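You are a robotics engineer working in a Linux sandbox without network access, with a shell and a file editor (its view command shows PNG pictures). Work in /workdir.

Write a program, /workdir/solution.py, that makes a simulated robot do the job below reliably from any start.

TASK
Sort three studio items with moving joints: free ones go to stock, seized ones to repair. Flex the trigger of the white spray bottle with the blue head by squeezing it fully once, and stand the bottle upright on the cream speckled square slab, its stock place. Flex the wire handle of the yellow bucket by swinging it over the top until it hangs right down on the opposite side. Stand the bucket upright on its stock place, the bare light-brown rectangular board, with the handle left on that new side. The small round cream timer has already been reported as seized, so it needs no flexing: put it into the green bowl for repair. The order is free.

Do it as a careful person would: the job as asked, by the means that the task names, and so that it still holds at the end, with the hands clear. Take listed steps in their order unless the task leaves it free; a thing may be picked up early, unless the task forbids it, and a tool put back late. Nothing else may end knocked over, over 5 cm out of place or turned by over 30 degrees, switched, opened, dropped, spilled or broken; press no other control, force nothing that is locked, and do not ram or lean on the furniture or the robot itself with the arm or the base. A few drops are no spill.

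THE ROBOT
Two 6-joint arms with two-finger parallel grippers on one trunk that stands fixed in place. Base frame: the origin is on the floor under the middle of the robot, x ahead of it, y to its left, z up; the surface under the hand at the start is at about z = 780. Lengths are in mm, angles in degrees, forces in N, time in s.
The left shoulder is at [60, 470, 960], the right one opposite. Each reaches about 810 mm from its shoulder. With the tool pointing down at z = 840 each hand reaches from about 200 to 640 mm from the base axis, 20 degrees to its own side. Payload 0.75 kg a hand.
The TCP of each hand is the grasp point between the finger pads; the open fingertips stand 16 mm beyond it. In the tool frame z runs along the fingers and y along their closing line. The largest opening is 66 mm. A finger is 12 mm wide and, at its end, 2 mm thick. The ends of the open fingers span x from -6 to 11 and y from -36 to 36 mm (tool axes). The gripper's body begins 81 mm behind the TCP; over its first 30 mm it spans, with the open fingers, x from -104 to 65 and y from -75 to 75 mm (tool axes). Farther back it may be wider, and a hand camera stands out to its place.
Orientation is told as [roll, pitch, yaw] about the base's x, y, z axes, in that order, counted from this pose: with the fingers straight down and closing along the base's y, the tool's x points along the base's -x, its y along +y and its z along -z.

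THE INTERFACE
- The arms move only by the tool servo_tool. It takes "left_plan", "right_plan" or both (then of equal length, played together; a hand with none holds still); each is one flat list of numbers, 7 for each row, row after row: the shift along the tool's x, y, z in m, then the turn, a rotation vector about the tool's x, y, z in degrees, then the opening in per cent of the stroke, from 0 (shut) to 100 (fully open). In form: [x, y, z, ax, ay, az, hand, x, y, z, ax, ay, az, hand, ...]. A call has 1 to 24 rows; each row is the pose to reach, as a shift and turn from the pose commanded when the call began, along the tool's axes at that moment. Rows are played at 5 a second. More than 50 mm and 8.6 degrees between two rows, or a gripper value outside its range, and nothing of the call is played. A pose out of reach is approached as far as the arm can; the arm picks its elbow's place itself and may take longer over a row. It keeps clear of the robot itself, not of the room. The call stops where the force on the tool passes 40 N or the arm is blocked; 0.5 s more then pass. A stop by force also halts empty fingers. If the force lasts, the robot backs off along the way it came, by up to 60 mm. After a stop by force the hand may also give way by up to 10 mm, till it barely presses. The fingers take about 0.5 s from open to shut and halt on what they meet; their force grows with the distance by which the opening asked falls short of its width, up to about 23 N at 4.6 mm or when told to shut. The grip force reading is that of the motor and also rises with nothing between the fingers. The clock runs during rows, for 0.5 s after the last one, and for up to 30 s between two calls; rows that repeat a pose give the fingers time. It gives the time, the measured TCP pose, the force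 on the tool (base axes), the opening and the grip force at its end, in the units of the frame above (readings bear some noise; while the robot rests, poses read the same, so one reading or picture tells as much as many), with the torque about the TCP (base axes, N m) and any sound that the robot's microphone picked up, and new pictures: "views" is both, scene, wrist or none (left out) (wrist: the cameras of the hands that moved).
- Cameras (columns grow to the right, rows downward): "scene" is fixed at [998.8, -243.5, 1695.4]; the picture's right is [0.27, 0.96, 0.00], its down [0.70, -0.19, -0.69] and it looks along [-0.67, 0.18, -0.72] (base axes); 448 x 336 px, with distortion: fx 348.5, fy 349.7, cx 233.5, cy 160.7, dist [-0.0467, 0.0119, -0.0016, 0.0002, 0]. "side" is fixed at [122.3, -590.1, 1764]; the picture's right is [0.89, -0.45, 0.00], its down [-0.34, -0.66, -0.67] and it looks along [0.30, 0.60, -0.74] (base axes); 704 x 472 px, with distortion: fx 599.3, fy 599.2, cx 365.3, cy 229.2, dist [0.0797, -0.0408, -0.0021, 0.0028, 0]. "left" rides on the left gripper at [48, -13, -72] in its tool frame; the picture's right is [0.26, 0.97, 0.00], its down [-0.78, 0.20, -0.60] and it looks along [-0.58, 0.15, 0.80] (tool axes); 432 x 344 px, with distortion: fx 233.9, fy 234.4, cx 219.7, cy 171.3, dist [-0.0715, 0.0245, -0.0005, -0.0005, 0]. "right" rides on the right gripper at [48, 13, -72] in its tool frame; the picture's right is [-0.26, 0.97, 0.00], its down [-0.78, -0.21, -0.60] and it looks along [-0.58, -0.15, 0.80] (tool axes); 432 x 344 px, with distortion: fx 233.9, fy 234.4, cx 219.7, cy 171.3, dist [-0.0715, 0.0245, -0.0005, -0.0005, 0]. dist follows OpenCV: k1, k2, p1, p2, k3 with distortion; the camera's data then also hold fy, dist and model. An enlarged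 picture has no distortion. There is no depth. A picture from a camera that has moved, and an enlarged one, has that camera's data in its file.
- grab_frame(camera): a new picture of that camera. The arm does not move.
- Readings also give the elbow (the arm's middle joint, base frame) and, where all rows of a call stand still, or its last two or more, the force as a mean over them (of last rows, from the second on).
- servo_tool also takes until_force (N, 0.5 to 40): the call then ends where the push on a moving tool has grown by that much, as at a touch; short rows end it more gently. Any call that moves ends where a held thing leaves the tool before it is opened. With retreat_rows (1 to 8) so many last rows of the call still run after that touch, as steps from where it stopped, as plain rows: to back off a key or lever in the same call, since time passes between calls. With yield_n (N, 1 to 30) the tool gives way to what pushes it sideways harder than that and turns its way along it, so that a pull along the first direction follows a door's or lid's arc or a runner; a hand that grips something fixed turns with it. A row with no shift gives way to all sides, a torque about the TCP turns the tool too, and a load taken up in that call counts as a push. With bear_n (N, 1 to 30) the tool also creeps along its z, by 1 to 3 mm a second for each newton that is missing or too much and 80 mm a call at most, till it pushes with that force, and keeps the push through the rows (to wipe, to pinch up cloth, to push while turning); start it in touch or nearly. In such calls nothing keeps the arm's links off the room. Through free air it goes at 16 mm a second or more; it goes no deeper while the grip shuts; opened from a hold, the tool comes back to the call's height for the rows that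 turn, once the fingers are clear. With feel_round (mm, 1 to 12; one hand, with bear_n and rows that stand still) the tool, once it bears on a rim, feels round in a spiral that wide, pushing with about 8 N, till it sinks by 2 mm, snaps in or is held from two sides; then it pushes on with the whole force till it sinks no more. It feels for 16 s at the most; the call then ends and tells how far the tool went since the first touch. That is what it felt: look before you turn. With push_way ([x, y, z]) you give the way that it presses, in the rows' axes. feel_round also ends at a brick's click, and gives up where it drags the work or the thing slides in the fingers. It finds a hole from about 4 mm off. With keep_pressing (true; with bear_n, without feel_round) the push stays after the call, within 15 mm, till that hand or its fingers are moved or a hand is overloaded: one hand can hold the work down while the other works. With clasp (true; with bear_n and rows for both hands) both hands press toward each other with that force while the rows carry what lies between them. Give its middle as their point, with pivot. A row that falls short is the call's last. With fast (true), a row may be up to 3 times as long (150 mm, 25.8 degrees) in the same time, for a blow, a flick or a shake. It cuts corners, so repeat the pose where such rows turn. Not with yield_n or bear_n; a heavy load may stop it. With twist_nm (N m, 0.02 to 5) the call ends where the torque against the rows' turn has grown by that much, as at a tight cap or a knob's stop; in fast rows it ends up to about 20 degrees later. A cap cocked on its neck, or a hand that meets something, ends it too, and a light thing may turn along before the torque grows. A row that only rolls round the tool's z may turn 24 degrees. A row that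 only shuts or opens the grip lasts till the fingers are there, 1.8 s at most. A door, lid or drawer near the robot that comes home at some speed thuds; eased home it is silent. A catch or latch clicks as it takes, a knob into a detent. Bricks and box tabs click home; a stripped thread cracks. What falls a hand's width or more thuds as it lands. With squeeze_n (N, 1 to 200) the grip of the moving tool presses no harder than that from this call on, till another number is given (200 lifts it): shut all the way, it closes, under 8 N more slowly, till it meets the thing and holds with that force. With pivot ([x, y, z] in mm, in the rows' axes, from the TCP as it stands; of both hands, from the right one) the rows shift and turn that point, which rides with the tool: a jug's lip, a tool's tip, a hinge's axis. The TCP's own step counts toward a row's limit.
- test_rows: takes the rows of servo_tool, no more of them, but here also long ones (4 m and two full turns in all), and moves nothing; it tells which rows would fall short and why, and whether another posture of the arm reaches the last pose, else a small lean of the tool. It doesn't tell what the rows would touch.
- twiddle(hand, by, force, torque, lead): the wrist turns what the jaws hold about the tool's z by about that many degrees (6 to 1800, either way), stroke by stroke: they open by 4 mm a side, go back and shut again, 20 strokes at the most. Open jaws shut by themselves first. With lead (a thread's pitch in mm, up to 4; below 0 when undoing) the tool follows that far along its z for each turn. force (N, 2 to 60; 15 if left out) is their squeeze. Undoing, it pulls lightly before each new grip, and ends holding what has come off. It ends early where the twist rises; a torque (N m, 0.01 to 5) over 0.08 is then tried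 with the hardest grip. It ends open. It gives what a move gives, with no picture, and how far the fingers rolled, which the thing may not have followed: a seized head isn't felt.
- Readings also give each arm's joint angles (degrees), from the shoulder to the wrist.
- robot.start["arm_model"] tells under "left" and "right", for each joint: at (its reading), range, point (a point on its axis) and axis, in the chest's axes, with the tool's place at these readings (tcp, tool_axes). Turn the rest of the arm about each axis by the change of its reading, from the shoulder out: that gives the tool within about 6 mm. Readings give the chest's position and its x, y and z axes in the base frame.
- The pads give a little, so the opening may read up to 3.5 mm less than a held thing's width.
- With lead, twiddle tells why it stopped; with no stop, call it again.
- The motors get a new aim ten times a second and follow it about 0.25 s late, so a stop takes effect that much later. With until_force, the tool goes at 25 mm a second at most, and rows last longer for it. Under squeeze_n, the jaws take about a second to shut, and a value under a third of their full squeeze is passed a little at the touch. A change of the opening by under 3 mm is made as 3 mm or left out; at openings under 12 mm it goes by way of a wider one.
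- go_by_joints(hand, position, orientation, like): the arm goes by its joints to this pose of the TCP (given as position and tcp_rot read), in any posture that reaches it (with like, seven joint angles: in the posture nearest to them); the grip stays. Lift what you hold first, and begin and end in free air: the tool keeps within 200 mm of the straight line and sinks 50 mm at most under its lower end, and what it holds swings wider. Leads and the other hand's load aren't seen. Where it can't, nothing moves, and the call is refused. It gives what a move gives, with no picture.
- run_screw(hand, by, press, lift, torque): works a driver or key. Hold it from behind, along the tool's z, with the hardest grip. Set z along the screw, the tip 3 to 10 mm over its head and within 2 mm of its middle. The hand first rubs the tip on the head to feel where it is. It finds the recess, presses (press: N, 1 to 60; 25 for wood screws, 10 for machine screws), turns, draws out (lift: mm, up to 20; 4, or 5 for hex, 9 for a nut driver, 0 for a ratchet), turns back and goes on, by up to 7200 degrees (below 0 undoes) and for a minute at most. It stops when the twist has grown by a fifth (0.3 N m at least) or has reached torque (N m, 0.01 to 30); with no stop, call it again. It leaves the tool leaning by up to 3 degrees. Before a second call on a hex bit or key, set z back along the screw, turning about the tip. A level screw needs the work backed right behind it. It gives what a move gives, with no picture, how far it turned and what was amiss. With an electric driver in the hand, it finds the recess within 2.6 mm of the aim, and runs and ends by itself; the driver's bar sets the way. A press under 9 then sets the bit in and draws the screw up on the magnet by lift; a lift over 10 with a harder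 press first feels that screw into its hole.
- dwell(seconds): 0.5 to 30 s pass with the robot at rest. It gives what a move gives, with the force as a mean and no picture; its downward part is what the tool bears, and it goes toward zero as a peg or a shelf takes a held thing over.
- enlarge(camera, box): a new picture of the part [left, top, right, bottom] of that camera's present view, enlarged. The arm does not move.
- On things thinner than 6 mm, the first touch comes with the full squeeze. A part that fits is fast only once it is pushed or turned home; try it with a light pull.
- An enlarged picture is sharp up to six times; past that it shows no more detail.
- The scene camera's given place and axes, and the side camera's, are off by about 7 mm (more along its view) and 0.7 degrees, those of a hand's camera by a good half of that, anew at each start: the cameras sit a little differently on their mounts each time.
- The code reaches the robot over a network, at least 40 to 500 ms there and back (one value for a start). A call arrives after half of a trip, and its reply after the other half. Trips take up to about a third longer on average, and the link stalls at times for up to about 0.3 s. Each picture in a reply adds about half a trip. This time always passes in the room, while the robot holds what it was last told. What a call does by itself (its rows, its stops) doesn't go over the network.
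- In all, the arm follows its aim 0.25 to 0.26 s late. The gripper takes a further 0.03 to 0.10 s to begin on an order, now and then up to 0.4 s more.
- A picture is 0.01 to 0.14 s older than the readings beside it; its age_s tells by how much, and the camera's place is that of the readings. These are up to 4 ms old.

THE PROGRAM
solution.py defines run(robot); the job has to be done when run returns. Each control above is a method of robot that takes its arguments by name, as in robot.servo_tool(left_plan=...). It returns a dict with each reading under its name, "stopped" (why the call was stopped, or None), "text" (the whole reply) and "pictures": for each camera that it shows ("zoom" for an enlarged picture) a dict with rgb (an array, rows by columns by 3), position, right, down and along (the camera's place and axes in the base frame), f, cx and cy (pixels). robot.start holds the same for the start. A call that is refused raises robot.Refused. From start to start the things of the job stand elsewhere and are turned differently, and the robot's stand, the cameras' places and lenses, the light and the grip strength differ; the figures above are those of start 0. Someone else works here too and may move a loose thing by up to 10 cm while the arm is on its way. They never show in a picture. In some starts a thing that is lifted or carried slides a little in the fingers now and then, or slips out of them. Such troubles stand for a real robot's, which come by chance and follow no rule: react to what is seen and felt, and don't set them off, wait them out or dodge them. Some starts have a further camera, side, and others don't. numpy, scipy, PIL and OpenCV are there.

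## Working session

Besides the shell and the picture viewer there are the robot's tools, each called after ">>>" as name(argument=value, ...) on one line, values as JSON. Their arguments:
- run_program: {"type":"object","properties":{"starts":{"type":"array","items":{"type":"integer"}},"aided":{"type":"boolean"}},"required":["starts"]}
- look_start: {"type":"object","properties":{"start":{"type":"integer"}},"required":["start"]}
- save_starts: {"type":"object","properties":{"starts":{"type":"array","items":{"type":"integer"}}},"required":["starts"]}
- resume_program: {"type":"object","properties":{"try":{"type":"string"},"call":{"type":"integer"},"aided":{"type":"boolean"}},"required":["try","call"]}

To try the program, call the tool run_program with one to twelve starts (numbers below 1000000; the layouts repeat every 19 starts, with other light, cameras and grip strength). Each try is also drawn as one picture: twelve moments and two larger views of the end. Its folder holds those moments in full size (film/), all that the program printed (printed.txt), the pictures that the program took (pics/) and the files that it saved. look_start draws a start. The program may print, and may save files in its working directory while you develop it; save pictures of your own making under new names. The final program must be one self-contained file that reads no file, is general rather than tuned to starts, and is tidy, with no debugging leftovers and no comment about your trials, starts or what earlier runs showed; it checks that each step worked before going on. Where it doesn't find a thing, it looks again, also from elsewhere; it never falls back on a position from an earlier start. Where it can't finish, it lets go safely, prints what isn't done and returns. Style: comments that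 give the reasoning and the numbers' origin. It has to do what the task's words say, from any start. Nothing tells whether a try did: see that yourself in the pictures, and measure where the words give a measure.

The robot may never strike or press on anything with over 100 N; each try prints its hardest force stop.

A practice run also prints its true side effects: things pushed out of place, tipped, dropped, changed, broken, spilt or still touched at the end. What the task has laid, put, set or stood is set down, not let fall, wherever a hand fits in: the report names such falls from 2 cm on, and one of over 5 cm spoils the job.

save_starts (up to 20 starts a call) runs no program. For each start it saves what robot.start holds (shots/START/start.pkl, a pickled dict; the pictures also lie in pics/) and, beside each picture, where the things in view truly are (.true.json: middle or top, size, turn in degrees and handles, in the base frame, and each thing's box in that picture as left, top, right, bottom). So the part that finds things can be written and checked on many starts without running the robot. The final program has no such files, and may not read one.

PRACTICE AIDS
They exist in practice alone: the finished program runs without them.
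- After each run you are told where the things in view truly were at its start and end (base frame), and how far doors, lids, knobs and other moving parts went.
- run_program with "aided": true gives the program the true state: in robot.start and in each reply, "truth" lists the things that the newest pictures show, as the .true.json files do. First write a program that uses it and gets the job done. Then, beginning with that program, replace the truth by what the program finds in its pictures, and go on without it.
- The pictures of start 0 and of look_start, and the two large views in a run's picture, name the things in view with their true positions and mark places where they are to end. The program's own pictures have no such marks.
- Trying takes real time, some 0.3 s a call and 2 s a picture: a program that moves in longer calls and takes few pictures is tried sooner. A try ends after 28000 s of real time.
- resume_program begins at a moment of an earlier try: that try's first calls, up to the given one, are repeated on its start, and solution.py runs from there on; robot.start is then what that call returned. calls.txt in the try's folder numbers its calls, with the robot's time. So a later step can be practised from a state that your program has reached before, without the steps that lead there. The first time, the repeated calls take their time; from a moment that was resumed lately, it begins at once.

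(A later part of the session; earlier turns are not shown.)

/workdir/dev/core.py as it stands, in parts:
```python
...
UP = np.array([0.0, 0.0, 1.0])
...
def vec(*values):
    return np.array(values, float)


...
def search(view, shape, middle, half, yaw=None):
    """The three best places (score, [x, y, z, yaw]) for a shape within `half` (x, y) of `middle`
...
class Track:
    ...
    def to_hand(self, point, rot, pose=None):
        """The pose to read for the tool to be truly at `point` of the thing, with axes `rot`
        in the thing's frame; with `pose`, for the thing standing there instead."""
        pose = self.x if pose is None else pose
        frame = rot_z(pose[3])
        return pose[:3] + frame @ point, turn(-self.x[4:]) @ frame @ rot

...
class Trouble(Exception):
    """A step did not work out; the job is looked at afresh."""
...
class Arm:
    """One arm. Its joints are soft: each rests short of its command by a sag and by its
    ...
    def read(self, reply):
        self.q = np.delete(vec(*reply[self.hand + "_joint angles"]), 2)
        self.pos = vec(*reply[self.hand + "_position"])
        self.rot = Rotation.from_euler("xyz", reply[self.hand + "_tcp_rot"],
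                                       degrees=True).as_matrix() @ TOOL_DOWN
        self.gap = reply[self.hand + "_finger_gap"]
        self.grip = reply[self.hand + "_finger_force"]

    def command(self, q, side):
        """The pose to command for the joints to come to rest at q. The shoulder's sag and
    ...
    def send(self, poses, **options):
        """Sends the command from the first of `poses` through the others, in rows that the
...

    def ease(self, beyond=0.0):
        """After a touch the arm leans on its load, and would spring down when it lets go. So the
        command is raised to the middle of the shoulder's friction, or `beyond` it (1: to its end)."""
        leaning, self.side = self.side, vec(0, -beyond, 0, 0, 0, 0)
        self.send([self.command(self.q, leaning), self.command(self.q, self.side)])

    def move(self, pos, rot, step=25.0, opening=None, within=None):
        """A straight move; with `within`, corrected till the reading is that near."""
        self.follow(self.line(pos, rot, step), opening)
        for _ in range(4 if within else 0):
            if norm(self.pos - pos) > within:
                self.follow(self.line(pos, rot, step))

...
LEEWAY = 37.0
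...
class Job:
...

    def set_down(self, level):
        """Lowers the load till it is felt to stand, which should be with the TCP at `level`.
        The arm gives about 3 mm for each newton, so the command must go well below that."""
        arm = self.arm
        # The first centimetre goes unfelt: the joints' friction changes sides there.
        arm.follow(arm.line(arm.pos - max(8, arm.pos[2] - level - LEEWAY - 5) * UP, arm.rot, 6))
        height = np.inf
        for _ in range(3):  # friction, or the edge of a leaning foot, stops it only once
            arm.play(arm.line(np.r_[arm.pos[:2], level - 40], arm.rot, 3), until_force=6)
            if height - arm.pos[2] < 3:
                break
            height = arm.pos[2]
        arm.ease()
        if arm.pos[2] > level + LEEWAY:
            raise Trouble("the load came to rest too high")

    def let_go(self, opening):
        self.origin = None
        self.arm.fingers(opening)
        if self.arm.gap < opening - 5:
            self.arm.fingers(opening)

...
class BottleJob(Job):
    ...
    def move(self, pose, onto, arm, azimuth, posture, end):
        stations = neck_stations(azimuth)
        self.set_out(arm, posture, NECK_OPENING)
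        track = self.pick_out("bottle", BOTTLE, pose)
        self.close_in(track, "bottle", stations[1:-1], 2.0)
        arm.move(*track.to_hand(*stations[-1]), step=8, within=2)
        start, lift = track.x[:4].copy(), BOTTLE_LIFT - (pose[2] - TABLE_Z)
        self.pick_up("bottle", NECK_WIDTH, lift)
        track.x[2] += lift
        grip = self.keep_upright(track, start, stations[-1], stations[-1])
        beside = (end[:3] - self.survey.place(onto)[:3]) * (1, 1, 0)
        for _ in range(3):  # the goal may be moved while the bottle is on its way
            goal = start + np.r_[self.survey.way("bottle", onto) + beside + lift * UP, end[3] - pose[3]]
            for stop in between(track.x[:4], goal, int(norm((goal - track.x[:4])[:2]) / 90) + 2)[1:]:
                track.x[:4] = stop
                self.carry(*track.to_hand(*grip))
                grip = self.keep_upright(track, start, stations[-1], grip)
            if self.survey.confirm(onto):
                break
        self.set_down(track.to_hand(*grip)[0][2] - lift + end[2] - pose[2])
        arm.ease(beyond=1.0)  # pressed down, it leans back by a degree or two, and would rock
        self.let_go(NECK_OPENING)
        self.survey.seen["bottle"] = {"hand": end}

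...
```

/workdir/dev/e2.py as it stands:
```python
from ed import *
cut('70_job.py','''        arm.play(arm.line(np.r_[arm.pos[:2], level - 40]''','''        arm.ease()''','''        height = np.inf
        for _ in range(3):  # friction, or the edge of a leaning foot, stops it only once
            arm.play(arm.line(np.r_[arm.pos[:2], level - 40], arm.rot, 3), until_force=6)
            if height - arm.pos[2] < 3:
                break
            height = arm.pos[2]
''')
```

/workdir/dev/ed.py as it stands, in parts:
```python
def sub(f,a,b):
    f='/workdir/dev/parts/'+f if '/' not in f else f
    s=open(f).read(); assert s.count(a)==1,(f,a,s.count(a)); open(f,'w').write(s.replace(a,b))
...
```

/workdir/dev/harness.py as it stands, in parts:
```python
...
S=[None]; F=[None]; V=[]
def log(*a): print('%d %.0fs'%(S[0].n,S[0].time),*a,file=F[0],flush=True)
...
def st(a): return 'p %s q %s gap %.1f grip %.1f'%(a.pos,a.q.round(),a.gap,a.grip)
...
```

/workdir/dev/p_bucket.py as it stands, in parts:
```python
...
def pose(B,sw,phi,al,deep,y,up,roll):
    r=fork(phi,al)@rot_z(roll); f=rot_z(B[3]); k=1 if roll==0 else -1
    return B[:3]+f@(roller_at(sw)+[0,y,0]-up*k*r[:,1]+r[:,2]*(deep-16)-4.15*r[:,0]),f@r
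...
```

```bash
cd /workdir; cat dev/parts/76_bucket.py dev/parts/90_run.py; cat dev/t_sd2.py dev/brief.py dev/stub.py dev/harness.py
```

```text
# ----------------------------------------------------------------------------------------
# The bucket: its handle is raised in the loose fork of the fingers, pinched at the top for
# the carry, and let down on the other side once the bucket stands on the board. Where the
# handle is out of reach, or is to stay as it hangs, the bucket is carried by its rim.
# ----------------------------------------------------------------------------------------

ROLLER_WIDTH, FORK_OPENING = 18.0, 30.0  # the width reads less behind the fingertips
RIM_WIDTH = 6.5
CARRY_HEIGHT = 32.0  # clears the board when the arm sags by 20 mm more; a slip falls little
FORK_DEPTH = 14.0  # how far the fingertips reach past the roller's axis
TIP_DEPTH = 1.5  # the same under the hanging handle: at -5 the roller rolls off, at 7 they meet the wall
# Leaning along the roller gives the arm reach; more than this brings the camera to the wire.
TOP_SLANT = 46.0
SLANTS = (-15, -35, -55, 15, 35, 50)  # before the swing; those below 0 give the camera its best view


def fork(swing, tilt, slant, depth=FORK_DEPTH, along=0.0, ahead=0.0):
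    """A station with a finger on either side of the roller. The fingers point at the hinge,
    as for a swing of `tilt`, but lean by `slant` along the roller. `along` shifts them along
    it and `ahead` the way it swings. The middle of a pad lies 4 mm off the TCP."""
    tangent, axis, radial = rot_y(tilt).T
    cos, sin = np.cos(np.radians(slant)), np.sin(np.radians(slant))
    z = sin * axis - cos * radial
    rot = np.stack([np.cross(z, tangent), -tangent, z], 1)
    return roller_at(swing) + along * axis + ahead * tangent + rot @ (-4.15, 0, depth / cos - 16), rot


def lookout(side, face, slant):
    """A station that shows the roller against the bucket's yellow. The handle hangs at `side`
    (-1 or 1) or stands up (0); `face` is the side from which the hand comes."""
    return fork(side * HANDLE_STOP, face * 60, slant, -125 * np.cos(np.radians(slant)))


def entering(side, face, slant):
    """Rows (the arguments of fork) that get the roller between the open fingers: those from
    which the bucket is watched, and the rest."""
    if not side:
        return [(0, face * 65, slant, depth) for depth in (-58, -25, -14, -1)], [(0, face * 65, slant)]
    # A hanging handle is too near the wall for the fork. One fingertip lifts it past the rim,
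    # toward the roller's end, where the wall curves away and leaves 5 mm more room.
    stop, level, end = side * HANDLE_STOP, side * 90, -28 * np.sign(slant)
    looks = [(stop, level, slant, depth, end, -15 * side) for depth in (-58, -25, -14, TIP_DEPTH)]
    lift = [(side * swing, level, slant, TIP_DEPTH, end, -23 * side) for swing in np.linspace(91, 72, 10)]
    return looks, lift + [(side * 68, side * 80, slant, FORK_DEPTH, end / 2, -23 * side),
                          (side * 67, side * 65, slant, FORK_DEPTH, 0, -23 * side)]


def raising(side, face, slant, tilt):
    """Rows of (swing, tilt, slant) up to the top."""
    return np.linspace((side * 60, face * 65, slant), (0, tilt, TOP_SLANT), 19)[1:]


def lowering(side, tilt):
    """Rows of (swing, tilt, slant) down to where the lower finger nears the rim."""
    return np.linspace((0, tilt, TOP_SLANT), (side * 65, side * 58, TOP_SLANT), 19)[1:]


def leaving(side):
    """The lower finger sinks on while it slides out from under the roller."""
    return np.linspace((side * 66, side * 59, TOP_SLANT, 12), (side * 78, side * 66, TOP_SLANT, -30), 10)


def forks(*runs):
    return [fork(*row) for rows in runs for row in rows]


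def at_rim(roll):
    """Stations for pinching the rim at -x from above, along the wall, which leans by 6.7 degrees."""
    return [(vec(-102 - 0.117 * z, 0, z), aim(0, 83.3, roll)) for z in (380, 330, 295, 236)]


def match_handle(view, placed, pose, side):
    """(score, yaw, swing) of the roller's best match, within 60 degrees of the pose's turn."""
    found, moves = [(0, 0, 0)], np.mgrid[-9:10:3, 0:1, -9:10:3].reshape(3, -1).T.astype(float)
    for yaw, swing in itertools.product(pose[3] + np.arange(-60, 61, 3),
                                        [side * HANDLE_STOP] if side else (-8, -4, 0, 4, 8)):
        rot, shift = placed(np.r_[pose[:3], yaw, pose[4:]])
        roller = shift + rot @ roller_at(swing)
        if side * rot[:, 0] @ roller <= 0:  # else it is behind the bucket
            found.append((sweep(view, ROLLER, rot, roller, moves @ rot.T, 3).max(), yaw, swing))
    return max(found)


class HandleTrack(Track):
    """The bucket while its handle moves with the fingers. The wrist turns by 100 degrees and
    more meanwhile, and the readings' error changes by more than the fork is deep."""

    misses = 0  # looks in a row that have not shown the roller

    def follow(self, view, swing, along=12):
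        """Refines the track by the roller, which tells nothing along its swing, and the rim."""
        self.drift(view)
        seen = self.seen_by(view)

        def placed(x):
            rot, shift = seen(x[:7])
            return rot @ rot_y(x[7]), shift + rot @ roller_at(x[7])

        mean, fits = np.r_[self.x, swing], [(0, self.x, self.cov, 0)]
        rot, shift = placed(mean)
        across = np.mgrid[-12:12.1:1.2, 0:1, -12:12.1:1.2].reshape(3, -1).T
        # Its ends tell its place along its axis, but the near one is often out of the picture
        # or faint against the wall. So each place is fitted, and a jump has to earn its way.
        for y in range(-along, along + 1, 4):
            if (shift + rot @ (0, y, 0))[2] > 60:  # any nearer, and its end would be at the lens
                score = sweep(view, ROLLER, rot, shift + rot @ (0, y, 0), across @ rot.T, 1.3)
                ahead, _, out = across[np.argmax(score - 0.02 * abs(across[:, 2]))]
                start = mean + np.r_[rot_z(self.yaw) @ rot_y(swing) @ (0, y, out), 0, 0, 0, 0,
                                     np.degrees(ahead / HANDLE_RADIUS)]
                x, cov, support = fit(view, ROLLER, placed, start, mean, block_diag(self.cov, 30**2), 1.5)
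                fits.append((support - 0.004 * norm(x[:3] - mean[:3]), x[:7], cov[:7, :7], support))
        _, x, cov, self.support = max(fits, key=lambda found: found[0])
        self.misses += 1
        if self.support > 0.55:  # more than the one long edge that anything straight could give
            self.x, self.cov, self.misses = x, cov, 0
        x, cov, support = fit(view, BUCKET, seen, self.x, self.x, self.cov, 6)
        if support > 0.25:
            self.x, self.cov = x, cov


class BucketJob(Job):
    title = "bucket handle swung over and bucket on the board"
    # The bucket's turn is told so that its handle started on side -1 and is to end on side 1.
    yaw, side = None, -1
    pinches, slants = 0, SLANTS
    # The two places known to be free for it, and their heights; "spot" is where it first stood.
    levels = {"board": BOARD_TOP, "spot": 0.0}

    def attempt(self):
        survey = self.survey
        for _ in range(5):
            survey.confirm("board")
            survey.find("bucket")
            survey.seen.setdefault("spot", survey.seen["bucket"])
            if norm(survey.way("bucket", "board")) < 100:
                survey.find("bucket", BOARD_TOP)
            swing = self.find_handle()
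            if self.side == 1 and self.on_board():
                return self.go_home()
            pose = np.r_[survey.place("bucket")[:3], self.yaw]
            plan = self.side != 1 and self.swing_plan(pose)
            if plan:
                self.swing_over(swing, *plan)
            else:
                self.carry_by_rim(*self.rim_plan(pose))
            self.withdraw()
        raise Trouble("the bucket is not in the middle of the board")

    def on_board(self):
        """Its foot is 102 mm in radius; the board reaches 120 and 140 mm from its middle."""
        off = self.survey.way("bucket", "board") @ rot_z(self.survey.place("board")[3])
        return abs(off[0]) < 16 and abs(off[1]) < 26

    def stood_on(self, goal, yaw):
        return np.r_[self.survey.place(goal)[:2], TABLE_Z + self.levels[goal], yaw]

    def find_handle(self):
        """Looks where the handle is likeliest, then elsewhere. Returns its swing."""
        if self.yaw is None:
            places = [(-1, yaw) for yaw in (0, 80, -80, 180)]
        else:
            places = [(side, self.yaw) for side in sorted((1, -1, 0), key=lambda side: side != self.side)]
        for side, yaw in places:
            for view, pose, placed in self.views_of_handle(side, yaw):
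                score, seen_yaw, swing = match_handle(view, placed, pose, side)
                if score > 0.72:  # a straight edge behind it can pass for two thirds of its outline
                    self.yaw, self.side = seen_yaw, side
                    self.survey.raised = None if side else seen_yaw
                    return swing
        self.slants = np.roll(self.slants, -1)  # the next search looks from elsewhere
        if self.side == -1:
            self.yaw = None
            raise Trouble("the bucket's handle is not to be seen")
        # It has been raised, and is neither up nor back: so it hangs behind the bucket.
        self.side, self.survey.raised = 1, None
        return HANDLE_STOP

    def views_of_handle(self, side, yaw):
        """Pictures that would show the handle at `side`, with the bucket's pose in each."""
        if side == 1:  # it hangs away from the robot, where the hands see it badly
            for zoom, pose in self.survey.close_ups(BUCKET, "bucket"):
                yield zoom, np.r_[pose[:3], yaw], standing(zoom)
        place = self.survey.place("bucket")[:3]
        for slant, arm, sign, face in itertools.product(
                self.slants, self.arms_by_distance(place), (1, -1), [side] if side else (-1, 1)):
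            station = lookout(sign * side, sign * face, slant)
            pose = placed_at(np.r_[place, yaw + 90 - 90 * sign], [station])
            path = postures_for(arm.hand, pose, SPARES[1], self.survey.obstacles())
            if path:
                self.set_out(arm, path[0])
                track = self.pick_out("bucket", BUCKET, np.r_[place, yaw])
                yield track.last, np.r_[track.pos, yaw, track.x[4:]], Track.seen_by(track.last)
                return

    def swing_plan(self, pose):
        """An arm, the fork's leans, and where to let the handle down, or None. With sign -1
        all stations are taken in the bucket's frame turned half round. The board's far side
        is at the end of the arm's reach, so the bucket is turned a little on the way."""
        obstacles = self.survey.obstacles(but="bucket")
        for goal, spare, arm, sign, slant, tilt in itertools.product(
                self.levels, SPARES, self.arms_by_distance(pose), (1, -1), SLANTS, (-35, 35)):
            side, start = sign * self.side, pose + (0, 0, 0, 90 - 90 * sign)
            face = side or np.sign(tilt)
            looks, lift = entering(side, face, slant)
            top = [fork(0, tilt, TOP_SLANT)]
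            up = placed_at(start, [lookout(side, face, slant)]
                           + forks(looks, lift[::3], raising(side, face, slant, tilt)[::3]) + top)
            postures = postures_for(arm.hand, up, spare, obstacles)
            if not postures:
                continue
            down, options = top + forks(lowering(sign, tilt)[::3], leaving(sign)[::3]), []
            for twist in range(-60, 61, 5):
                end = self.stood_on(goal, start[3] + twist)
                way = [placed_at(p + (0, 0, CARRY_HEIGHT, 0), top)[0] for p in between(start, end)]
                path = postures_for(arm.hand, way + placed_at(end, down), spare, obstacles)
                if path and postures_for(arm.hand, up + way, spare, obstacles):
                    # Wanted: the elbow well bent, and then the least turn.
                    options.append((min(60, *(q[2] for q in path)) - 0.1 * abs(twist), twist))
            if options:
                return arm, postures[0], start, sign, slant, tilt, goal, max(options)[1]
        return None

    def rim_plan(self, pose):
        """A carry to the board or, with the handle still to be swung, to where that can be
        done. The pinch is on the half of the rim that is free of the wire, midway between two of
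        the wall's ribs (one every 60 degrees). The turn is known only roughly, so each try shifts."""
        obstacles = self.survey.obstacles(but="bucket")
        free_side = 180 * (self.side == -1) + (0, 10, -10)[self.pinches % 3]
        self.pinches += 1
        for spare, goal, twist in itertools.product(SPARES[1:], ["board"] if self.side == 1 else self.levels,
                                                    (0, -25, 25, -50, 50, -80, 80)):
            for arm, aside, roll in itertools.product(self.arms_by_distance(pose), (30, -30), (90, -90)):
                start = pose + (0, 0, 0, free_side + aside)
                end, stations = self.stood_on(goal, start[3] + twist), at_rim(roll)
                way = [placed_at(p + (0, 0, CARRY_HEIGHT, 0), stations)[-1] for p in between(start, end)]
                path = postures_for(arm.hand, placed_at(start, stations) + way
                                    + placed_at(end, stations[:1:-1]), spare, obstacles)
                if path:
                    if self.side == 1 or self.swing_plan(self.stood_on(goal, pose[3] + twist)):
                        return arm, path[0], start, stations, goal, twist
                    break
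        raise Trouble("no arm can take the bucket to the board")

    def swing_over(self, swing, arm, posture, start, sign, slant, tilt, goal, twist):
        side = sign * self.side
        face = side or np.sign(tilt)
        self.set_out(arm, posture)
        track = self.pick_out("bucket", bucket_with_handle(sign * swing), start, HandleTrack)
        looks, lift = entering(side, face, slant)
        self.come_near(track, forks(looks[:-1]), 1.2)
        arm.move(*track.to_hand(*fork(*looks[-1])), step=6, within=1.2)
        self.watch(track, "bucket", 8)
        self.side = 0
        self.yaw = self.survey.raised = track.yaw + 90 - 90 * sign
        trail = []
        self.turn_handle(track, lift[:-2], 5, trail)
        self.turn_handle(track, lift[-2:], 1, trail)
        arm.fingers(FORK_OPENING)
        self.turn_handle(track, raising(side, face, slant, tilt), 2, trail=[])
        top = fork(0, tilt, TOP_SLANT)
        for _ in range(2):
            arm.move(*track.to_hand(*top), step=6, within=2)
            track.follow(arm.look(), 0)
        self.stand_on(goal, twist, track, top, "handle")
        self.let_go(FORK_OPENING)
        track.cov = track.cov + np.diag([12, 12, 3, 2, 0, 0, 0]) ** 2
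        track.follow(arm.look(), 0, along=32)
        self.turn_handle(track, lowering(sign, tilt), 2)
        self.guide(track, leaving(sign))
        self.side = 1
        arm.move(arm.pos - 40 * arm.rot[:, 2], arm.rot)

    def come_near(self, track, stations, within):
        """From close by, a bucket that has been pushed toward the hand can pass for one that
        has not, so the fixed cameras are asked, too."""
        self.close_in(track, "bucket", stations, within)
        if not self.survey.confirm("bucket"):
            raise Trouble("the bucket is no longer where it was")

    def guide(self, track, rows):
        """Takes the fork through the rows. Returns the postures on the way."""
        path = [self.arm.q]
        for station in forks(rows):
            goal = self.arm.joints_for(*track.to_hand(*station), path[-1])
            way = norm(forward(self.arm.hand, goal)[0] - forward(self.arm.hand, path[-1])[0])
            path += list(np.linspace(path[-1], goal, int(way / 9) + 2)[1:])
        self.arm.follow(path[1:])
        return path

    def turn_handle(self, track, rows, every, trail=None):
        """Looks after `every` so many rows. Given the `trail` of postures so far, the hand goes
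        back along it if the roller stays away, for a finger may be lifting the rim instead."""
        for first in range(0, len(rows), every):
            part = rows[first:first + every]
            path = self.guide(track, part)
            track.follow(self.arm.look(), part[-1][0])
            if trail is not None:
                trail += path
                if track.misses > 1:  # a finger may hide it for one look
                    self.arm.play(trail[::-1], STROKE, until_force=12)  # it could land on the rim
                    raise Trouble("the handle does not come up with the fingers")

    def carry_by_rim(self, arm, posture, start, stations, goal, twist):
        self.set_out(arm, posture)
        track = self.pick_out("bucket", BUCKET, start)
        self.come_near(track, stations[1:-1], 3.0)
        self.stand_on(goal, twist, track, stations[-1], "rim")
        self.let_go(STROKE)

    def stand_on(self, goal, twist, track, grip, part):
        """Pinches handle or rim at the station `grip`, and stands the bucket on the goal."""
        arm, survey = self.arm, self.survey
        survey.confirm("board")
        under = survey.place("bucket")[2] - TABLE_Z
        arm.move(*track.to_hand(*grip), step=8, within=2)
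        if part == "handle":
            self.pick_up(part, ROLLER_WIDTH, CARRY_HEIGHT - under)
        else:  # held by one side, it sags by 5 degrees: the hand lifts more, and tips back
            self.pick_up(part, RIM_WIDTH, CARRY_HEIGHT - under + 12)
            grip = (grip[0], rot_y(-5) @ grip[1])
            self.carry(arm.pos, track.to_hand(*grip)[1], step=5)
        track.x[:4] += np.r_[survey.way("bucket", goal) + (self.levels[goal] - under) * UP, twist]
        self.yaw += twist / 2  # the best guess, should it slip out on the way
        pos, rot = track.to_hand(*grip)
        self.carry(np.r_[pos[:2], arm.pos[2]], rot, step=11)
        self.yaw += twist / 2
        if survey.raised is not None:
            survey.raised = self.yaw
        survey.seen["bucket"] = {"hand": self.stood_on(goal, self.yaw)}
        self.hang_plumb(goal, track, grip, rot_z(track.yaw)[:, 1] * (part == "handle"))
        self.set_down(track.to_hand(*grip)[0][2])

    def hang_plumb(self, goal, track, grip, hinge):
        """The pads hold the bucket at whatever lean the hand has taken on, and 5 degrees put
        the foot 35 mm aside. So the hand is set right by what the fixed cameras see."""
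        arm = self.arm
        for _ in range(3):
            arm.robot.dwell(seconds=1.5)  # the bucket stops swinging
            self.survey.confirm("board")
            seen = self.survey.hanging(BUCKET, goal, CARRY_HEIGHT)
            if seen is None:
                return
            off, lean = seen
            lean -= (lean @ hinge) * hinge  # about the hinge it hangs freely
            off += np.cross(np.radians(lean), rot_z(track.yaw) @ grip[0]) * (1, 1, 0)
            if norm(off) < 6 and norm(lean) < 1.5:
                return
            track.x[:3] -= off
            track.x[4:] += lean
            pos, rot = track.to_hand(*grip)
            self.carry(np.r_[pos[:2], arm.pos[2]], rot, step=6)


# ----------------------------------------------------------------------------------------
# The whole task
# ----------------------------------------------------------------------------------------


def see_through(job):
    """Tries a job until it is done. Returns whether it is."""
    for _ in range(8):
        try:
            job.attempt()
            return True
        except Exception as trouble:  # whatever it was, no hand may be left holding on
            print(f"{job.title}: {trouble}; looking again")
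        for _ in range(3):
            try:
                job.recover()
                break
            except Exception as trouble:
                print(f"{job.title}: {trouble}")
    return False


def run(robot):
    arms = {hand: Arm(robot, hand) for hand in ("left", "right")}
    survey = Survey(robot, arms)
    for name in THINGS:
        try:
            survey.find(name)
        except Trouble as trouble:
            print(trouble)
    # The bucket comes last: on the board it would stand in the way to the other two.
    for kind in (TimerJob, BottleJob, BucketJob):
        print("done:" if see_through(kind(arms, survey)) else "NOT done:", kind.title)
import re,glob,sys
for pat in sys.argv[1:]:
  for f in sorted(glob.glob(f'/workdir/runs/{pat}*/log.txt')):
    L=open(f).read().split('\n'); out=[]; what=None
    for i,l in enumerate(L):
        m=re.search(r"picked \('(\w+)'",l)
        if m: what=m[1]
        m=re.search(r'set_down level (\S+) p \[(.*?)\]',l)
        if m:
            rows=[re.search(r'row (\d+)',k)[1] for k in L[i-3:i] if 'STOP' in k]; z=float(m[2].split()[2])
            T=[re.search(r'TRUE \w+ \[(.*)\]',k)[1].split() for k in L[i+1:i+5] if re.search('TRUE (bottle|bucket|timer)',k)]
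            out.append('%s r%s %+.0f %s'%(what[:3],','.join(rows),z-float(m[1]),'>'.join(t[2]+'/'+t[4][:-1] for t in T[:2]).replace('./','/')))
    print(f[14:27],' | '.join(out))
"margins of a batch, from its logs"
import re,glob,sys,numpy as np
for f in sorted(glob.glob(f'/workdir/runs/{sys.argv[1]}*/log.txt')):
    L=open(f).read().split('\n'); tb=tk=0; prev={}; big=[]
    for l in L:
        m=re.search(r'TRUE (bottle|bucket|timer) \[(.*)\]',l)
        if m:
            x=np.array(m[2].split(),float)
            if m[1]=='bottle': tb=max(tb,x[4])
            if m[1]=='bucket': tk=max(tk,x[4])
    sup={n:min([float(m[1]) for l in L for m in [re.search(r'track '+re.escape(n)+r' True .* sup (\S+)',l)] if m] or [0]) for n in('timer','bowl','bottle','bucket+h')}
    sq=[re.search(r'gap (\S+)',l)[1] for l in L if "fingers" in l and ("squeeze': 15" in l)]
    print(f[14:26],'tilt bottle',tb,'bucket',tk,'minsup',*sup.values(),'sq',sq,'lost',sum('False' in l and 'track' in l for l in L),'conf',sum('confirm' in l and 'False' in l for l in L),[l.split('SOUND')[1][:40] for l in L if 'SOUND' in l][:3])
import sys; sys.path.insert(0,'/workdir/dev')
from harness import run
"dev wrapper: logs what core does, with truth when aided"
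import sys,os,traceback; sys.path.insert(0,'/workdir/dev')
import core
from dv import *
class Spy:
    def __init__(s,robot):
        s._r=robot; s.start=robot.start; s.Refused=robot.Refused; s.th={t['name']:t for t in robot.start.get('truth',[]) or []}; s.last=robot.start; s.n=0; s.time=robot.start['time']; s.pics=[]; s.prev={}
    def __getattr__(s,name):
        f=getattr(s._r,name)
        def call(**kw):
            o=f(**kw); s.n+=1
            for t in o.get('truth',[]) or []: s.th[t['name']]=t
            if 'time' in o and 'left_position' in o: s.last=o
            if 'time' in o: s.time=o['time']
            if o.get('pictures'): s.pics.append((s.n,name,kw if name!='servo_tool' else {},o['pictures'],dict(s.th))); s.changes()
            if o.get('stopped'): log('STOP',o['stopped'][:110])
            if o.get('sound'): log('SOUND',o['sound'])
            return o
        return call
    def changes(s):
        for k,n in list(NAMES.items())+[('handle','reclaim bucket handle'),('trigger','trigger of the water sprayer')]:
            t=s.th.get(n)
            if t is None: continue
            v=vec(t['now']) if k in('handle','trigger') else vec(*t['centre'],t['yaw'],t.get('tilt',0))
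            if k in s.prev and np.abs(v-s.prev[k]).max()>1.5: log('  TRUE',k,v); s.prev[k]=v
            s.prev.setdefault(k,v)
S=[None]; F=[None]; V=[]
def log(*a): print('%d %.0fs'%(S[0].n,S[0].time),*a,file=F[0],flush=True)
def wrapm(cls,name,after):
    f=getattr(cls,name)
    def g(self,*a,**k):
        r=f(self,*a,**k)
        try: after(self,r,*a,**k)
        except Exception as e: log('LOGERR',name,repr(e))
        return r
    setattr(cls,name,g)
def name_of(shape): return next((k for k,v in THINGS.items() if v is shape),'bucket+h')
def upd(t,r,view,reach):
    log('  track',name_of(t.shape),r,t.x,'sup %.2f'%t.support); overlay(view,[(t.shape,Track.seen_by(view)(t.x))],1).save('v%03d.jpg'%S[0].n)
wrapm(Track,'update',upd)
def sighted(s,r,cam,shape,*a):
    T=true_pose(name_of(shape),S[0].th)
    log('  sight',cam,name_of(shape),'%.2f'%r[0],r[1],'' if T is None or r[1] is None else 'err %s'%(r[1]-T)[:2])
wrapm(Survey,'sight',sighted)
def st(a): return 'p %s q %s gap %.1f grip %.1f'%(a.pos,a.q.round(),a.gap,a.grip)
def fing(a,r,*x,**k):
    log('fingers',a.hand,x,k,st(a))
    if S[0].th and TRUTH[0]: S[0].grab_frame(camera=a.hand)
TRUTH=[True]; NOSIDE=[4]
wrapm(Arm,'fingers',fing)
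wrapm(Arm,'travel',lambda a,r,*x,**k:log('travel',a.hand,st(a)))
def sd(j,r,level,*a):
    log('set_down level %.1f'%level,st(j.arm))
    if S[0].th: S[0].grab_frame(camera='scene')
wrapm(Job,'set_down',sd)
wrapm(Survey,'confirm',lambda s,r,n:log('confirm',n,r))
def pk(j,r,*a):
    log('picked',a,st(j.arm))
    if S[0].th: S[0].grab_frame(camera='scene')
wrapm(Job,'pick_up',pk)
wrapm(Job,'close_in',lambda j,r,track,name,stations,*a:log('close_in',name,'err',rot_z(-track.yaw)@(j.arm.pos-track.to_hand(*stations[-1])[0])))
wrapm(core,'match_handle',lambda v,r,placed,pose,side:(log('match_handle',side,pose[3],np.array(r).round(2).tolist()),overlay(v,[(bucket_with_handle(r[2]),placed(np.r_[pose[:3],r[1],pose[4:]]))],1).save('v%03d.jpg'%S[0].n)))
wrapm(BucketJob,'swing_plan',lambda j,r,*a:log('plan',r and (r[0].hand,r[2:])))
wrapm(BucketJob,'rim_plan',lambda j,r,*a:log('rim_plan',r[0].hand,r[1:3],r[4:]))
_fit=core.fit; _sw=core.sweep; last={}
def fit2(view,shape,placed,start,mean,*a):
    r=_fit(view,shape,placed,start,mean,*a); last[shape]=(placed(r[0]),r[0],r[2],np.array(mean))
    if shape is ROLLER: last.setdefault('R',[]).append(last[shape])
    return r
def sw2(view,shape,*a):
    r=_sw(view,shape,*a)
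    if shape is ROLLER: last['m']=max(last.get('m',0),r.max())
    return r
core.fit=fit2; core.sweep=sw2
def fol(t,r,view,swing,**k):
    R,B=max(last.pop('R',[last[ROLLER]]),key=lambda R:R[2]-.004*norm((R[1]-R[3])[:3])),last[BUCKET]; d=(rot_z(t.yaw)@rot_y(swing)).T@(R[1]-R[3])[:3]
    log('  follow %.0f: roller %.2f d %s sw %.1f rim %.2f d %s -> %s'%(swing,t.support,d[1:],R[1][7],B[2],(B[1]-B[3])[:3],t.x))
    overlay(view,[(ROLLER,R[0]),(BUCKET,B[0])],1).save('v%03d.jpg'%S[0].n)
wrapm(HandleTrack,'follow',fol)
wrapm(Survey,'hanging',lambda s,r,*a:log('hanging',None if r is None else r.ravel()))
def _print(*a): log('PRINT',*a); print(*a)
core.print=_print
def run(robot):
    S[0]=Spy(robot); F[0]=open('log.txt','w')
    if NOSIDE[0] and int(robot.start['pictures']['scene']['position'][0]*10)%NOSIDE[0]==0:
        S[0].start=dict(robot.start,pictures={k:v for k,v in robot.start['pictures'].items() if k!='side'}); print('(no side camera)')
    try: core.run(S[0])
    except Exception: log(traceback.format_exc()); print(traceback.format_exc()[-400:])
    finally: pickle.dump((robot.start,S[0].pics),open('spy.pkl','wb'))
def gi(view,r,eye,station): log('  grip',None if r is None else '%s %s'%(r[0]-station[0],rotvec_of(station[1].T@r[1])))
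wrapm(core,'grip_in',gi)
def _print(*a):
    log('PRINT',*a); print(*a)
    e=sys.exc_info()[1]
    if e is not None and not isinstance(e,Trouble): log(traceback.format_exc()); print('UNEXPECTED',traceback.format_exc()[-300:])
core.print=_print
```

```bash
cd /workdir/dev; cat ed.py; cat > e1.py <<'EOF'
from ed import *
sub('parts/50_arm.py','''    def ease(self, beyond=0.0):
        """After a touch the arm leans on its load, and would spring down when it lets go. So the
        command is raised to the middle of the shoulder's friction, or `beyond` it (1: to its end)."""
        leaning, self.side = self.side, vec(0, -beyond, 0, 0, 0, 0)
        self.send([self.command(self.q, leaning), self.command(self.q, self.side)])
''','''    def sink(self, lowest):
        """Goes down till something stops the hand, or to the height `lowest`. The joints'
        friction drowns the force of a light touch, so it is told by the readings: in free air
        they follow a step of 6 mm to within 1 mm, and in touch they move by less than that.
        Returns how far the command has run on beyond the touch."""
        spot, rot, overrun = self.pos[:2], self.rot, np.zeros(3)
        while overrun[2] > -10 and self.pos[2] > lowest:
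            goal = np.r_[spot, self.pos[2] - 6]
            self.move(goal, rot)
            overrun = overrun + goal - self.pos if self.pos[2] > goal[2] + 2 else np.zeros(3)
        return overrun

    def ease(self, overrun, beyond):
        """After a touch the arm leans on its load, and would spring down when it lets go. So the
        command comes back to the middle of the shoulder's friction, or `beyond` it (1: to its end)."""
        pos, rot = self.command(self.q, self.side)
        self.side = vec(0, -beyond, 0, 0, 0, 0)
        self.send([(pos + overrun, rot), self.command(self.q, self.side)])
''')
s=open('parts/70_job.py').read()
a=s.index('    def set_down(self, level):'); b=s.index('    def let_go(')
s=s[:a]+'''    def set_down(self, level, beyond=0.0):
        """Lowers the load till it stands, which should be with the TCP at `level`."""
        arm = self.arm
        # The first centimetre tells nothing: the joints' friction changes sides there.
        arm.move(arm.pos - max(8, arm.pos[2] - level - LEEWAY - 5) * UP, arm.rot, step=6)
        arm.ease(arm.sink(level - 40), beyond)
        if arm.pos[2] > level + LEEWAY:
            raise Trouble("the load came to rest too high")

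'''+s[b:]
open('parts/70_job.py','w').write(s)
sub('parts/74_bottle.py','''        self.set_down(track.to_hand(*grip)[0][2] - lift + end[2] - pose[2])
        arm.ease(beyond=1.0)  # pressed down, it leans back by a degree or two, and would rock
''','''        # Pressed down, it leans back by a degree or two, and would rock: so the hand eases fully.
        self.set_down(track.to_hand(*grip)[0][2] - lift + end[2] - pose[2], beyond=1.0)
''')
sub('harness.py','''def sd(j,r,level,*a):
    log('set_down level %.1f'%level,st(j.arm))
''','''_mv=Arm.move; Z=[None]
def mv(a,*x,**k):
    z=a.pos[2]; _mv(a,*x,**k)
    if Z[0] is not None: Z[0].append(z-a.pos[2])
Arm.move=mv
_sink=Arm.sink
def sink(a,low):
    Z[0]=[]; p=a.pos
    try: r=_sink(a,low)
    finally: zz,Z[0]=Z[0],None
    log('sunk',' '.join('%.1f'%v for v in zz),'over',r,'drift',(a.pos-p)[:2],'z %.1f'%a.pos[2])
    if S[0].th: S[0].grab_frame(camera='scene')
    return r
Arm.sink=sink
def sd(j,r,level,*a,**k):
    log('set_down level %.1f'%level,st(j.arm))
''')
EOF
PYTHONPATH=. python3 e1.py; sh build.sh; grep -n "ease(" core.py; cp stub.py ../solution.py
cat > t_sd3.py <<'EOF'
import re,glob,sys,numpy as np
for pat in sys.argv[1:]:
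  for f in sorted(glob.glob(f'/workdir/runs/{pat}*/log.txt')):
    L=open(f).read().split('\n'); what=None; print(f[14:27])
    for i,l in enumerate(L):
        m=re.search(r"picked \('(\w+)'",l)
        if m: what=m[1]
        m=re.search(r'sunk (.*) over \[(.*?)\] drift \[(.*?)\] z (\S+)',l)
        if m:
            out=[]; p=None
            for k in L[i+1:i+9]:
                t=re.search(r'TRUE (?:bottle|bucket|timer) \[(.*)\]',k)
                if t: t=t[1].split(); out.append('T%s/%s'%(t[2].rstrip('.'),t[4].rstrip('.')))
                t=re.search(r'set_down level (\S+) p \[(.*?)\]',k)
                if t: p=np.array(t[2].split(),float); out.append('eased%+.1f lev%+.0f'%(p[2]-float(m[4]),p[2]-float(t[1])))
                t=re.search(r'fingers .* p \[(.*?)\]',k)
                if t and p is not None: out.append('free%s'%(np.array(t[1].split(),float)-p).round().astype(int)); p=None
                if 'track' in k or 'travel' in k or 'follow' in k: break
            print('  ',what[:3],' '.join(m[1].split()[-7:]),'|',np.array(m[3].split(),float).round().astype(int),*out)
EOF
```

```text
def sub(f,a,b):
    f='/workdir/dev/parts/'+f if '/' not in f else f
    s=open(f).read(); assert s.count(a)==1,(f,a,s.count(a)); open(f,'w').write(s.replace(a,b))
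def cut(f,a,b,new):
    "replace from the start of a up to the start of b"
    f='/workdir/dev/parts/'+f if '/' not in f else f
    s=open(f).read(); assert s.count(a)==1,(f,a,s.count(a)); i=s.index(a); j=s.index(b,i+1) if b else len(s); open(f,'w').write(s[:i]+new+s[j:])
771:    def ease(self, overrun, beyond):
1051:        arm.ease(arm.sink(level - 40), beyond)Traceback (most recent call last):
  File "/workdir/dev/e1.py", line 44, in <module>
    sub('harness.py','''def sd(j,r,level,*a):
    ~~~^^^^^^^^^^^^^^^^^^^^^^^^^^^^^^^^^^^^^^
        log('set_down level %.1f'%level,st(j.arm))
        ^^^^^^^^^^^^^^^^^^^^^^^^^^^^^^^^^^^^^^^^^^
    ...<15 lines>...
        log('set_down level %.1f'%level,st(j.arm))
        ^^^^^^^^^^^^^^^^^^^^^^^^^^^^^^^^^^^^^^^^^^
    ''')
    ^^^^
  File "/workdir/dev/ed.py", line 3, in sub
    s=open(f).read(); assert s.count(a)==1,(f,a,s.count(a)); open(f,'w').write(s.replace(a,b))
      ~~~~^^^
FileNotFoundError: [Errno 2] No such file or directory: '/workdir/dev/parts/harness.py'
```

```bash
cd /workdir/dev; python3 - <<'EOF'
s=open('e1.py').read()
s='from ed import *\n'+s[s.index("sub('harness.py'"):].replace("sub('harness.py'","sub('./harness.py'")
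open('e2.py','w').write(s)
EOF
PYTHONPATH=. python3 e2.py; python3 -c "import harness"; cat ../solution.py
```

```text
import sys; sys.path.insert(0,'/workdir/dev')
from harness import run
```

>>> run_program(starts=[362,368,379,381,383,386], aided=true)

```text
start 362: the program ran to its end; ended at 361 s after 383 calls; force stops 0; side effects: none; picture: runs/079_start362/film.png
truly, at the start (base frame, mm): kitchen timer middle [324.0, 93.0, 797.0], turned -142.0 degrees; scrap bowl middle [335.0, 275.0, 806.0], turned -120.0 degrees; reclaim bucket handle middle [347.0, -390.0, 1018.0], turned to 93.0 degrees (shut 93.0, open -93.0); trigger of the water sprayer middle [570.0, -58.0, 939.0], turned to -0.0 degrees (shut 0.0, open 22.0); water sprayer middle [570.0, -87.0, 882.0], turned -90.0 degrees; kiln shelf middle [540.0, 174.0, 785.0], turned -171.0 degrees; reclaim bucket middle [480.0, -390.0, 912.0], turned -90.0 degrees; spare board middle [400.0, -130.0, 783.0], turned -90.0 degrees
truly, at the end (base frame, mm): kitchen timer middle [337.0, 276.0, 804.0], turned -116.0 degrees; scrap bowl middle [336.0, 274.0, 806.0], turned -120.0 degrees; reclaim bucket handle middle [511.0, -192.0, 1025.0], turned to -93.0 degrees (shut 93.0, open -93.0); trigger of the water sprayer middle [517.0, 210.0, 949.0], turned to -0.0 degrees (shut 0.0, open 22.0); water sprayer middle [518.0, 180.0, 892.0], turned -88.0 degrees; kiln shelf middle [540.0, 174.0, 785.0], turned -171.0 degrees; reclaim bucket middle [391.0, -135.0, 919.0], turned -115.0 degrees; spare board middle [400.0, -130.0, 783.0], turned -90.0 degrees; dial middle [337.0, 276.0, 835.0], turned to 0.3 degrees (shut 0.0, open 355.0)
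truly, parts that move: reclaim bucket handle turns from 93 (shut) to -93 (open) degrees: 93 at the start, -93 to 93 on the way, -93 at the end; trigger of the water sprayer turns from 0 (shut) to 22 (open) degrees: -0 at the start, -0 to 22 on the way, -0 at the end; dial turns from 0 (shut) to 355 (open) degrees: 0 at the start, 0 to 0.3 on the way, 0.3 at the end
timer into the bowl: the left arm was stopped: stopped in row 3 (left hand): the held thing left the tool; the commanded pose is now the measured one; looking again
done: timer into the bowl
done: spray bottle flexed and on the slab
done: bucket handle swung over and bucket on the board

start 368: the program ran to its end; ended at 352 s after 329 calls; force stops 0; side effects: none; picture: runs/079_start368/film.png
truly, at the start (base frame, mm): kitchen timer middle [390.0, 110.0, 797.0], turned -169.0 degrees; scrap bowl middle [387.0, 283.0, 806.0], turned 55.0 degrees; reclaim bucket handle middle [397.0, -340.0, 1018.0], turned to 93.0 degrees (shut 93.0, open -93.0); trigger of the water sprayer middle [624.0, -41.0, 939.0], turned to -0.0 degrees (shut 0.0, open 22.0); water sprayer middle [624.0, -70.0, 882.0], turned -90.0 degrees; kiln shelf middle [605.0, 189.0, 785.0], turned 8.0 degrees; reclaim bucket middle [530.0, -340.0, 912.0], turned -90.0 degrees; spare board middle [450.0, -80.0, 783.0], turned -90.0 degrees
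truly, at the end (base frame, mm): kitchen timer middle [390.0, 283.0, 804.0], turned -151.0 degrees; scrap bowl middle [388.0, 283.0, 806.0], turned 55.0 degrees; reclaim bucket handle middle [554.0, -157.0, 1025.0], turned to -93.0 degrees (shut 93.0, open -93.0); trigger of the water sprayer middle [580.0, 229.0, 949.0], turned to -0.0 degrees (shut 0.0, open 22.0); water sprayer middle [581.0, 200.0, 892.0], turned -89.0 degrees; kiln shelf middle [605.0, 189.0, 785.0], turned 8.0 degrees; reclaim bucket middle [446.0, -80.0, 919.0], turned -125.0 degrees; spare board middle [450.0, -80.0, 783.0], turned -90.0 degrees; dial middle [390.0, 283.0, 835.0], turned to 0.0 degrees (shut 0.0, open 355.0)
truly, parts that move: reclaim bucket handle turns from 93 (shut) to -93 (open) degrees: 93 at the start, -93 to 93 on the way, -93 at the end; trigger of the water sprayer turns from 0 (shut) to 22 (open) degrees: -0 at the start, -0 to 22 on the way, -0 at the end; dial turns from 0 (shut) to 355 (open) degrees: 0 at the start, 0 to 0 on the way, 0 at the end
(no side camera)
done: timer into the bowl
done: spray bottle flexed and on the slab
done: bucket handle swung over and bucket on the board

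start 379: the program ran to its end; ended at 311 s after 293 calls; force stops 0; side effects: none; picture: runs/079_start379/film.png
truly, at the start (base frame, mm): kitchen timer middle [330.0, 155.0, 797.0], turned 57.0 degrees; scrap bowl middle [399.0, 344.0, 806.0], turned 9.0 degrees; reclaim bucket handle middle [347.0, -390.0, 1018.0], turned to 93.0 degrees (shut 93.0, open -93.0); trigger of the water sprayer middle [570.0, -58.0, 939.0], turned to -0.0 degrees (shut 0.0, open 22.0); water sprayer middle [570.0, -87.0, 882.0], turned -90.0 degrees; kiln shelf middle [491.0, 144.0, 785.0], turned 175.0 degrees; reclaim bucket middle [480.0, -390.0, 912.0], turned -90.0 degrees; spare board middle [400.0, -130.0, 783.0], turned -90.0 degrees
truly, at the end (base frame, mm): kitchen timer middle [401.0, 342.0, 804.0], turned 86.0 degrees; scrap bowl middle [401.0, 343.0, 806.0], turned 10.0 degrees; reclaim bucket handle middle [506.0, -194.0, 1025.0], turned to -93.0 degrees (shut 93.0, open -93.0); trigger of the water sprayer middle [440.0, 176.0, 949.0], turned to -0.0 degrees (shut 0.0, open 22.0); water sprayer middle [455.0, 150.0, 892.0], turned -59.0 degrees; kiln shelf middle [491.0, 144.0, 785.0], turned 175.0 degrees; reclaim bucket middle [388.0, -133.0, 919.0], turned -117.0 degrees; spare board middle [400.0, -130.0, 783.0], turned -90.0 degrees; dial middle [401.0, 342.0, 835.0], turned to 0.1 degrees (shut 0.0, open 355.0)
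truly, parts that move: reclaim bucket handle turns from 93 (shut) to -93 (open) degrees: 93 at the start, -93 to 93 on the way, -93 at the end; trigger of the water sprayer turns from 0 (shut) to 22 (open) degrees: -0 at the start, -0 to 22 on the way, -0 at the end; dial turns from 0 (shut) to 355 (open) degrees: 0 at the start, 0 to 0.1 on the way, 0.1 at the end
done: timer into the bowl
done: spray bottle flexed and on the slab
done: bucket handle swung over and bucket on the board

start 381: the program ran to its end; ended at 401 s after 312 calls; force stops 0; side effects: none; picture: runs/079_start381/film.png
truly, at the start (base frame, mm): kitchen timer middle [324.0, 93.0, 797.0], turned -142.0 degrees; scrap bowl middle [335.0, 275.0, 806.0], turned -120.0 degrees; reclaim bucket handle middle [347.0, -390.0, 1018.0], turned to 93.0 degrees (shut 93.0, open -93.0); trigger of the water sprayer middle [570.0, -58.0, 939.0], turned to -0.0 degrees (shut 0.0, open 22.0); water sprayer middle [570.0, -87.0, 882.0], turned -90.0 degrees; kiln shelf middle [540.0, 174.0, 785.0], turned -171.0 degrees; reclaim bucket middle [480.0, -390.0, 912.0], turned -90.0 degrees; spare board middle [400.0, -130.0, 783.0], turned -90.0 degrees
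truly, at the end (base frame, mm): kitchen timer middle [339.0, 274.0, 804.0], turned -122.0 degrees; scrap bowl middle [337.0, 274.0, 806.0], turned -120.0 degrees; reclaim bucket handle middle [523.0, -182.0, 1025.0], turned to -93.0 degrees (shut 93.0, open -93.0); trigger of the water sprayer middle [479.0, 193.0, 949.0], turned to -0.0 degrees (shut 0.0, open 22.0); water sprayer middle [504.0, 178.0, 892.0], turned -30.0 degrees; kiln shelf middle [540.0, 174.0, 785.0], turned -171.0 degrees; reclaim bucket middle [402.0, -126.0, 919.0], turned -115.0 degrees; spare board middle [400.0, -130.0, 783.0], turned -90.0 degrees; dial middle [339.0, 274.0, 835.0], turned to 0.0 degrees (shut 0.0, open 355.0)
truly, parts that move: reclaim bucket handle turns from 93 (shut) to -93 (open) degrees: 93 at the start, -93 to 93 on the way, -93 at the end; trigger of the water sprayer turns from 0 (shut) to 22 (open) degrees: -0 at the start, -0 to 22 on the way, -0 at the end; dial turns from 0 (shut) to 355 (open) degrees: 0 at the start, 0 to 0 on the way, 0 at the end
done: timer into the bowl
done: spray bottle flexed and on the slab
done: bucket handle swung over and bucket on the board

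start 383: the program ran to its end; ended at 358 s after 319 calls; force stops 0; side effects: none; picture: runs/079_start383/film.png
truly, at the start (base frame, mm): kitchen timer middle [402.0, 219.0, 797.0], turned 73.0 degrees; scrap bowl middle [354.0, 460.0, 806.0], turned 117.0 degrees; reclaim bucket handle middle [347.0, -240.0, 1018.0], turned to 93.0 degrees (shut 93.0, open -93.0); trigger of the water sprayer middle [570.0, 92.0, 939.0], turned to -0.0 degrees (shut 0.0, open 22.0); water sprayer middle [570.0, 63.0, 882.0], turned -90.0 degrees; kiln shelf middle [553.0, 335.0, 785.0], turned -97.0 degrees; reclaim bucket middle [480.0, -240.0, 912.0], turned -90.0 degrees; spare board middle [400.0, 20.0, 783.0], turned -90.0 degrees; dial middle [402.0, 219.0, 828.0], turned to 0.0 degrees (shut 0.0, open 355.0)
truly, at the end (base frame, mm): kitchen timer middle [357.0, 463.0, 804.0], turned 108.0 degrees; scrap bowl middle [355.0, 460.0, 806.0], turned 117.0 degrees; reclaim bucket handle middle [513.0, -53.0, 1025.0], turned to -93.0 degrees (shut 93.0, open -93.0); trigger of the water sprayer middle [524.0, 368.0, 949.0], turned to -0.0 degrees (shut 0.0, open 22.0); water sprayer middle [525.0, 339.0, 892.0], turned -88.0 degrees; kiln shelf middle [553.0, 335.0, 785.0], turned -97.0 degrees; reclaim bucket middle [399.0, 15.0, 919.0], turned -121.0 degrees; spare board middle [400.0, 20.0, 783.0], turned -90.0 degrees; dial middle [357.0, 463.0, 835.0], turned to 0.0 degrees (shut 0.0, open 355.0)
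truly, parts that move: reclaim bucket handle turns from 93 (shut) to -93 (open) degrees: 93 at the start, -93 to 93 on the way, -93 at the end; trigger of the water sprayer turns from 0 (shut) to 22 (open) degrees: -0 at the start, -0 to 22 on the way, -0 at the end; dial turns from 0 (shut) to 355 (open) degrees: 0 at the start, 0 to 0 on the way, 0 at the end
done: timer into the bowl
done: spray bottle flexed and on the slab
done: bucket handle swung over and bucket on the board

start 386: the program ran to its end; ended at 393 s after 328 calls; force stops 0; side effects: none; picture: runs/079_start386/film.png
truly, at the start (base frame, mm): kitchen timer middle [320.0, 220.0, 797.0], turned 49.0 degrees; scrap bowl middle [294.0, 367.0, 806.0], turned 178.0 degrees; reclaim bucket handle middle [297.0, -240.0, 1018.0], turned to 93.0 degrees (shut 93.0, open -93.0); trigger of the water sprayer middle [520.0, 103.0, 939.0], turned to -0.0 degrees (shut 0.0, open 22.0); water sprayer middle [521.0, 74.0, 882.0], turned -87.0 degrees; kiln shelf middle [490.0, 301.0, 785.0], turned 104.0 degrees; reclaim bucket middle [430.0, -240.0, 912.0], turned -90.0 degrees; spare board middle [350.0, 20.0, 783.0], turned -90.0 degrees; dial middle [320.0, 220.0, 828.0], turned to 0.0 degrees (shut 0.0, open 355.0); pat of clay middle [553.0, -496.0, 800.0], turned -2.0 degrees; pat of clay middle [553.0, -400.0, 800.0], turned -90.0 degrees
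truly, at the end (base frame, mm): kitchen timer middle [295.0, 368.0, 804.0], turned 69.0 degrees; scrap bowl middle [293.0, 368.0, 806.0], turned 178.0 degrees; reclaim bucket handle middle [470.0, -35.0, 1025.0], turned to -93.0 degrees (shut 93.0, open -93.0); trigger of the water sprayer middle [466.0, 329.0, 949.0], turned to -0.0 degrees (shut 0.0, open 22.0); water sprayer middle [464.0, 299.0, 892.0], turned -94.0 degrees; kiln shelf middle [490.0, 301.0, 785.0], turned 104.0 degrees; reclaim bucket middle [346.0, 13.0, 919.0], turned -111.0 degrees; spare board middle [350.0, 20.0, 783.0], turned -90.0 degrees; dial middle [295.0, 368.0, 835.0], turned to -0.0 degrees (shut 0.0, open 355.0); pat of clay middle [553.0, -496.0, 800.0], turned -2.0 degrees; pat of clay middle [553.0, -400.0, 800.0], turned -90.0 degrees
truly, parts that move: reclaim bucket handle turns from 93 (shut) to -93 (open) degrees: 93 at the start, -93 to 93 on the way, -93 at the end; trigger of the water sprayer turns from 0 (shut) to 22 (open) degrees: -0 at the start, -0 to 22 on the way, -0 at the end; dial turns from 0 (shut) to 355 (open) degrees: 0 at the start, 0 to 0 on the way, -0 at the end
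done: timer into the bowl
done: spray bottle flexed and on the slab
done: bucket handle swung over and bucket on the board
```

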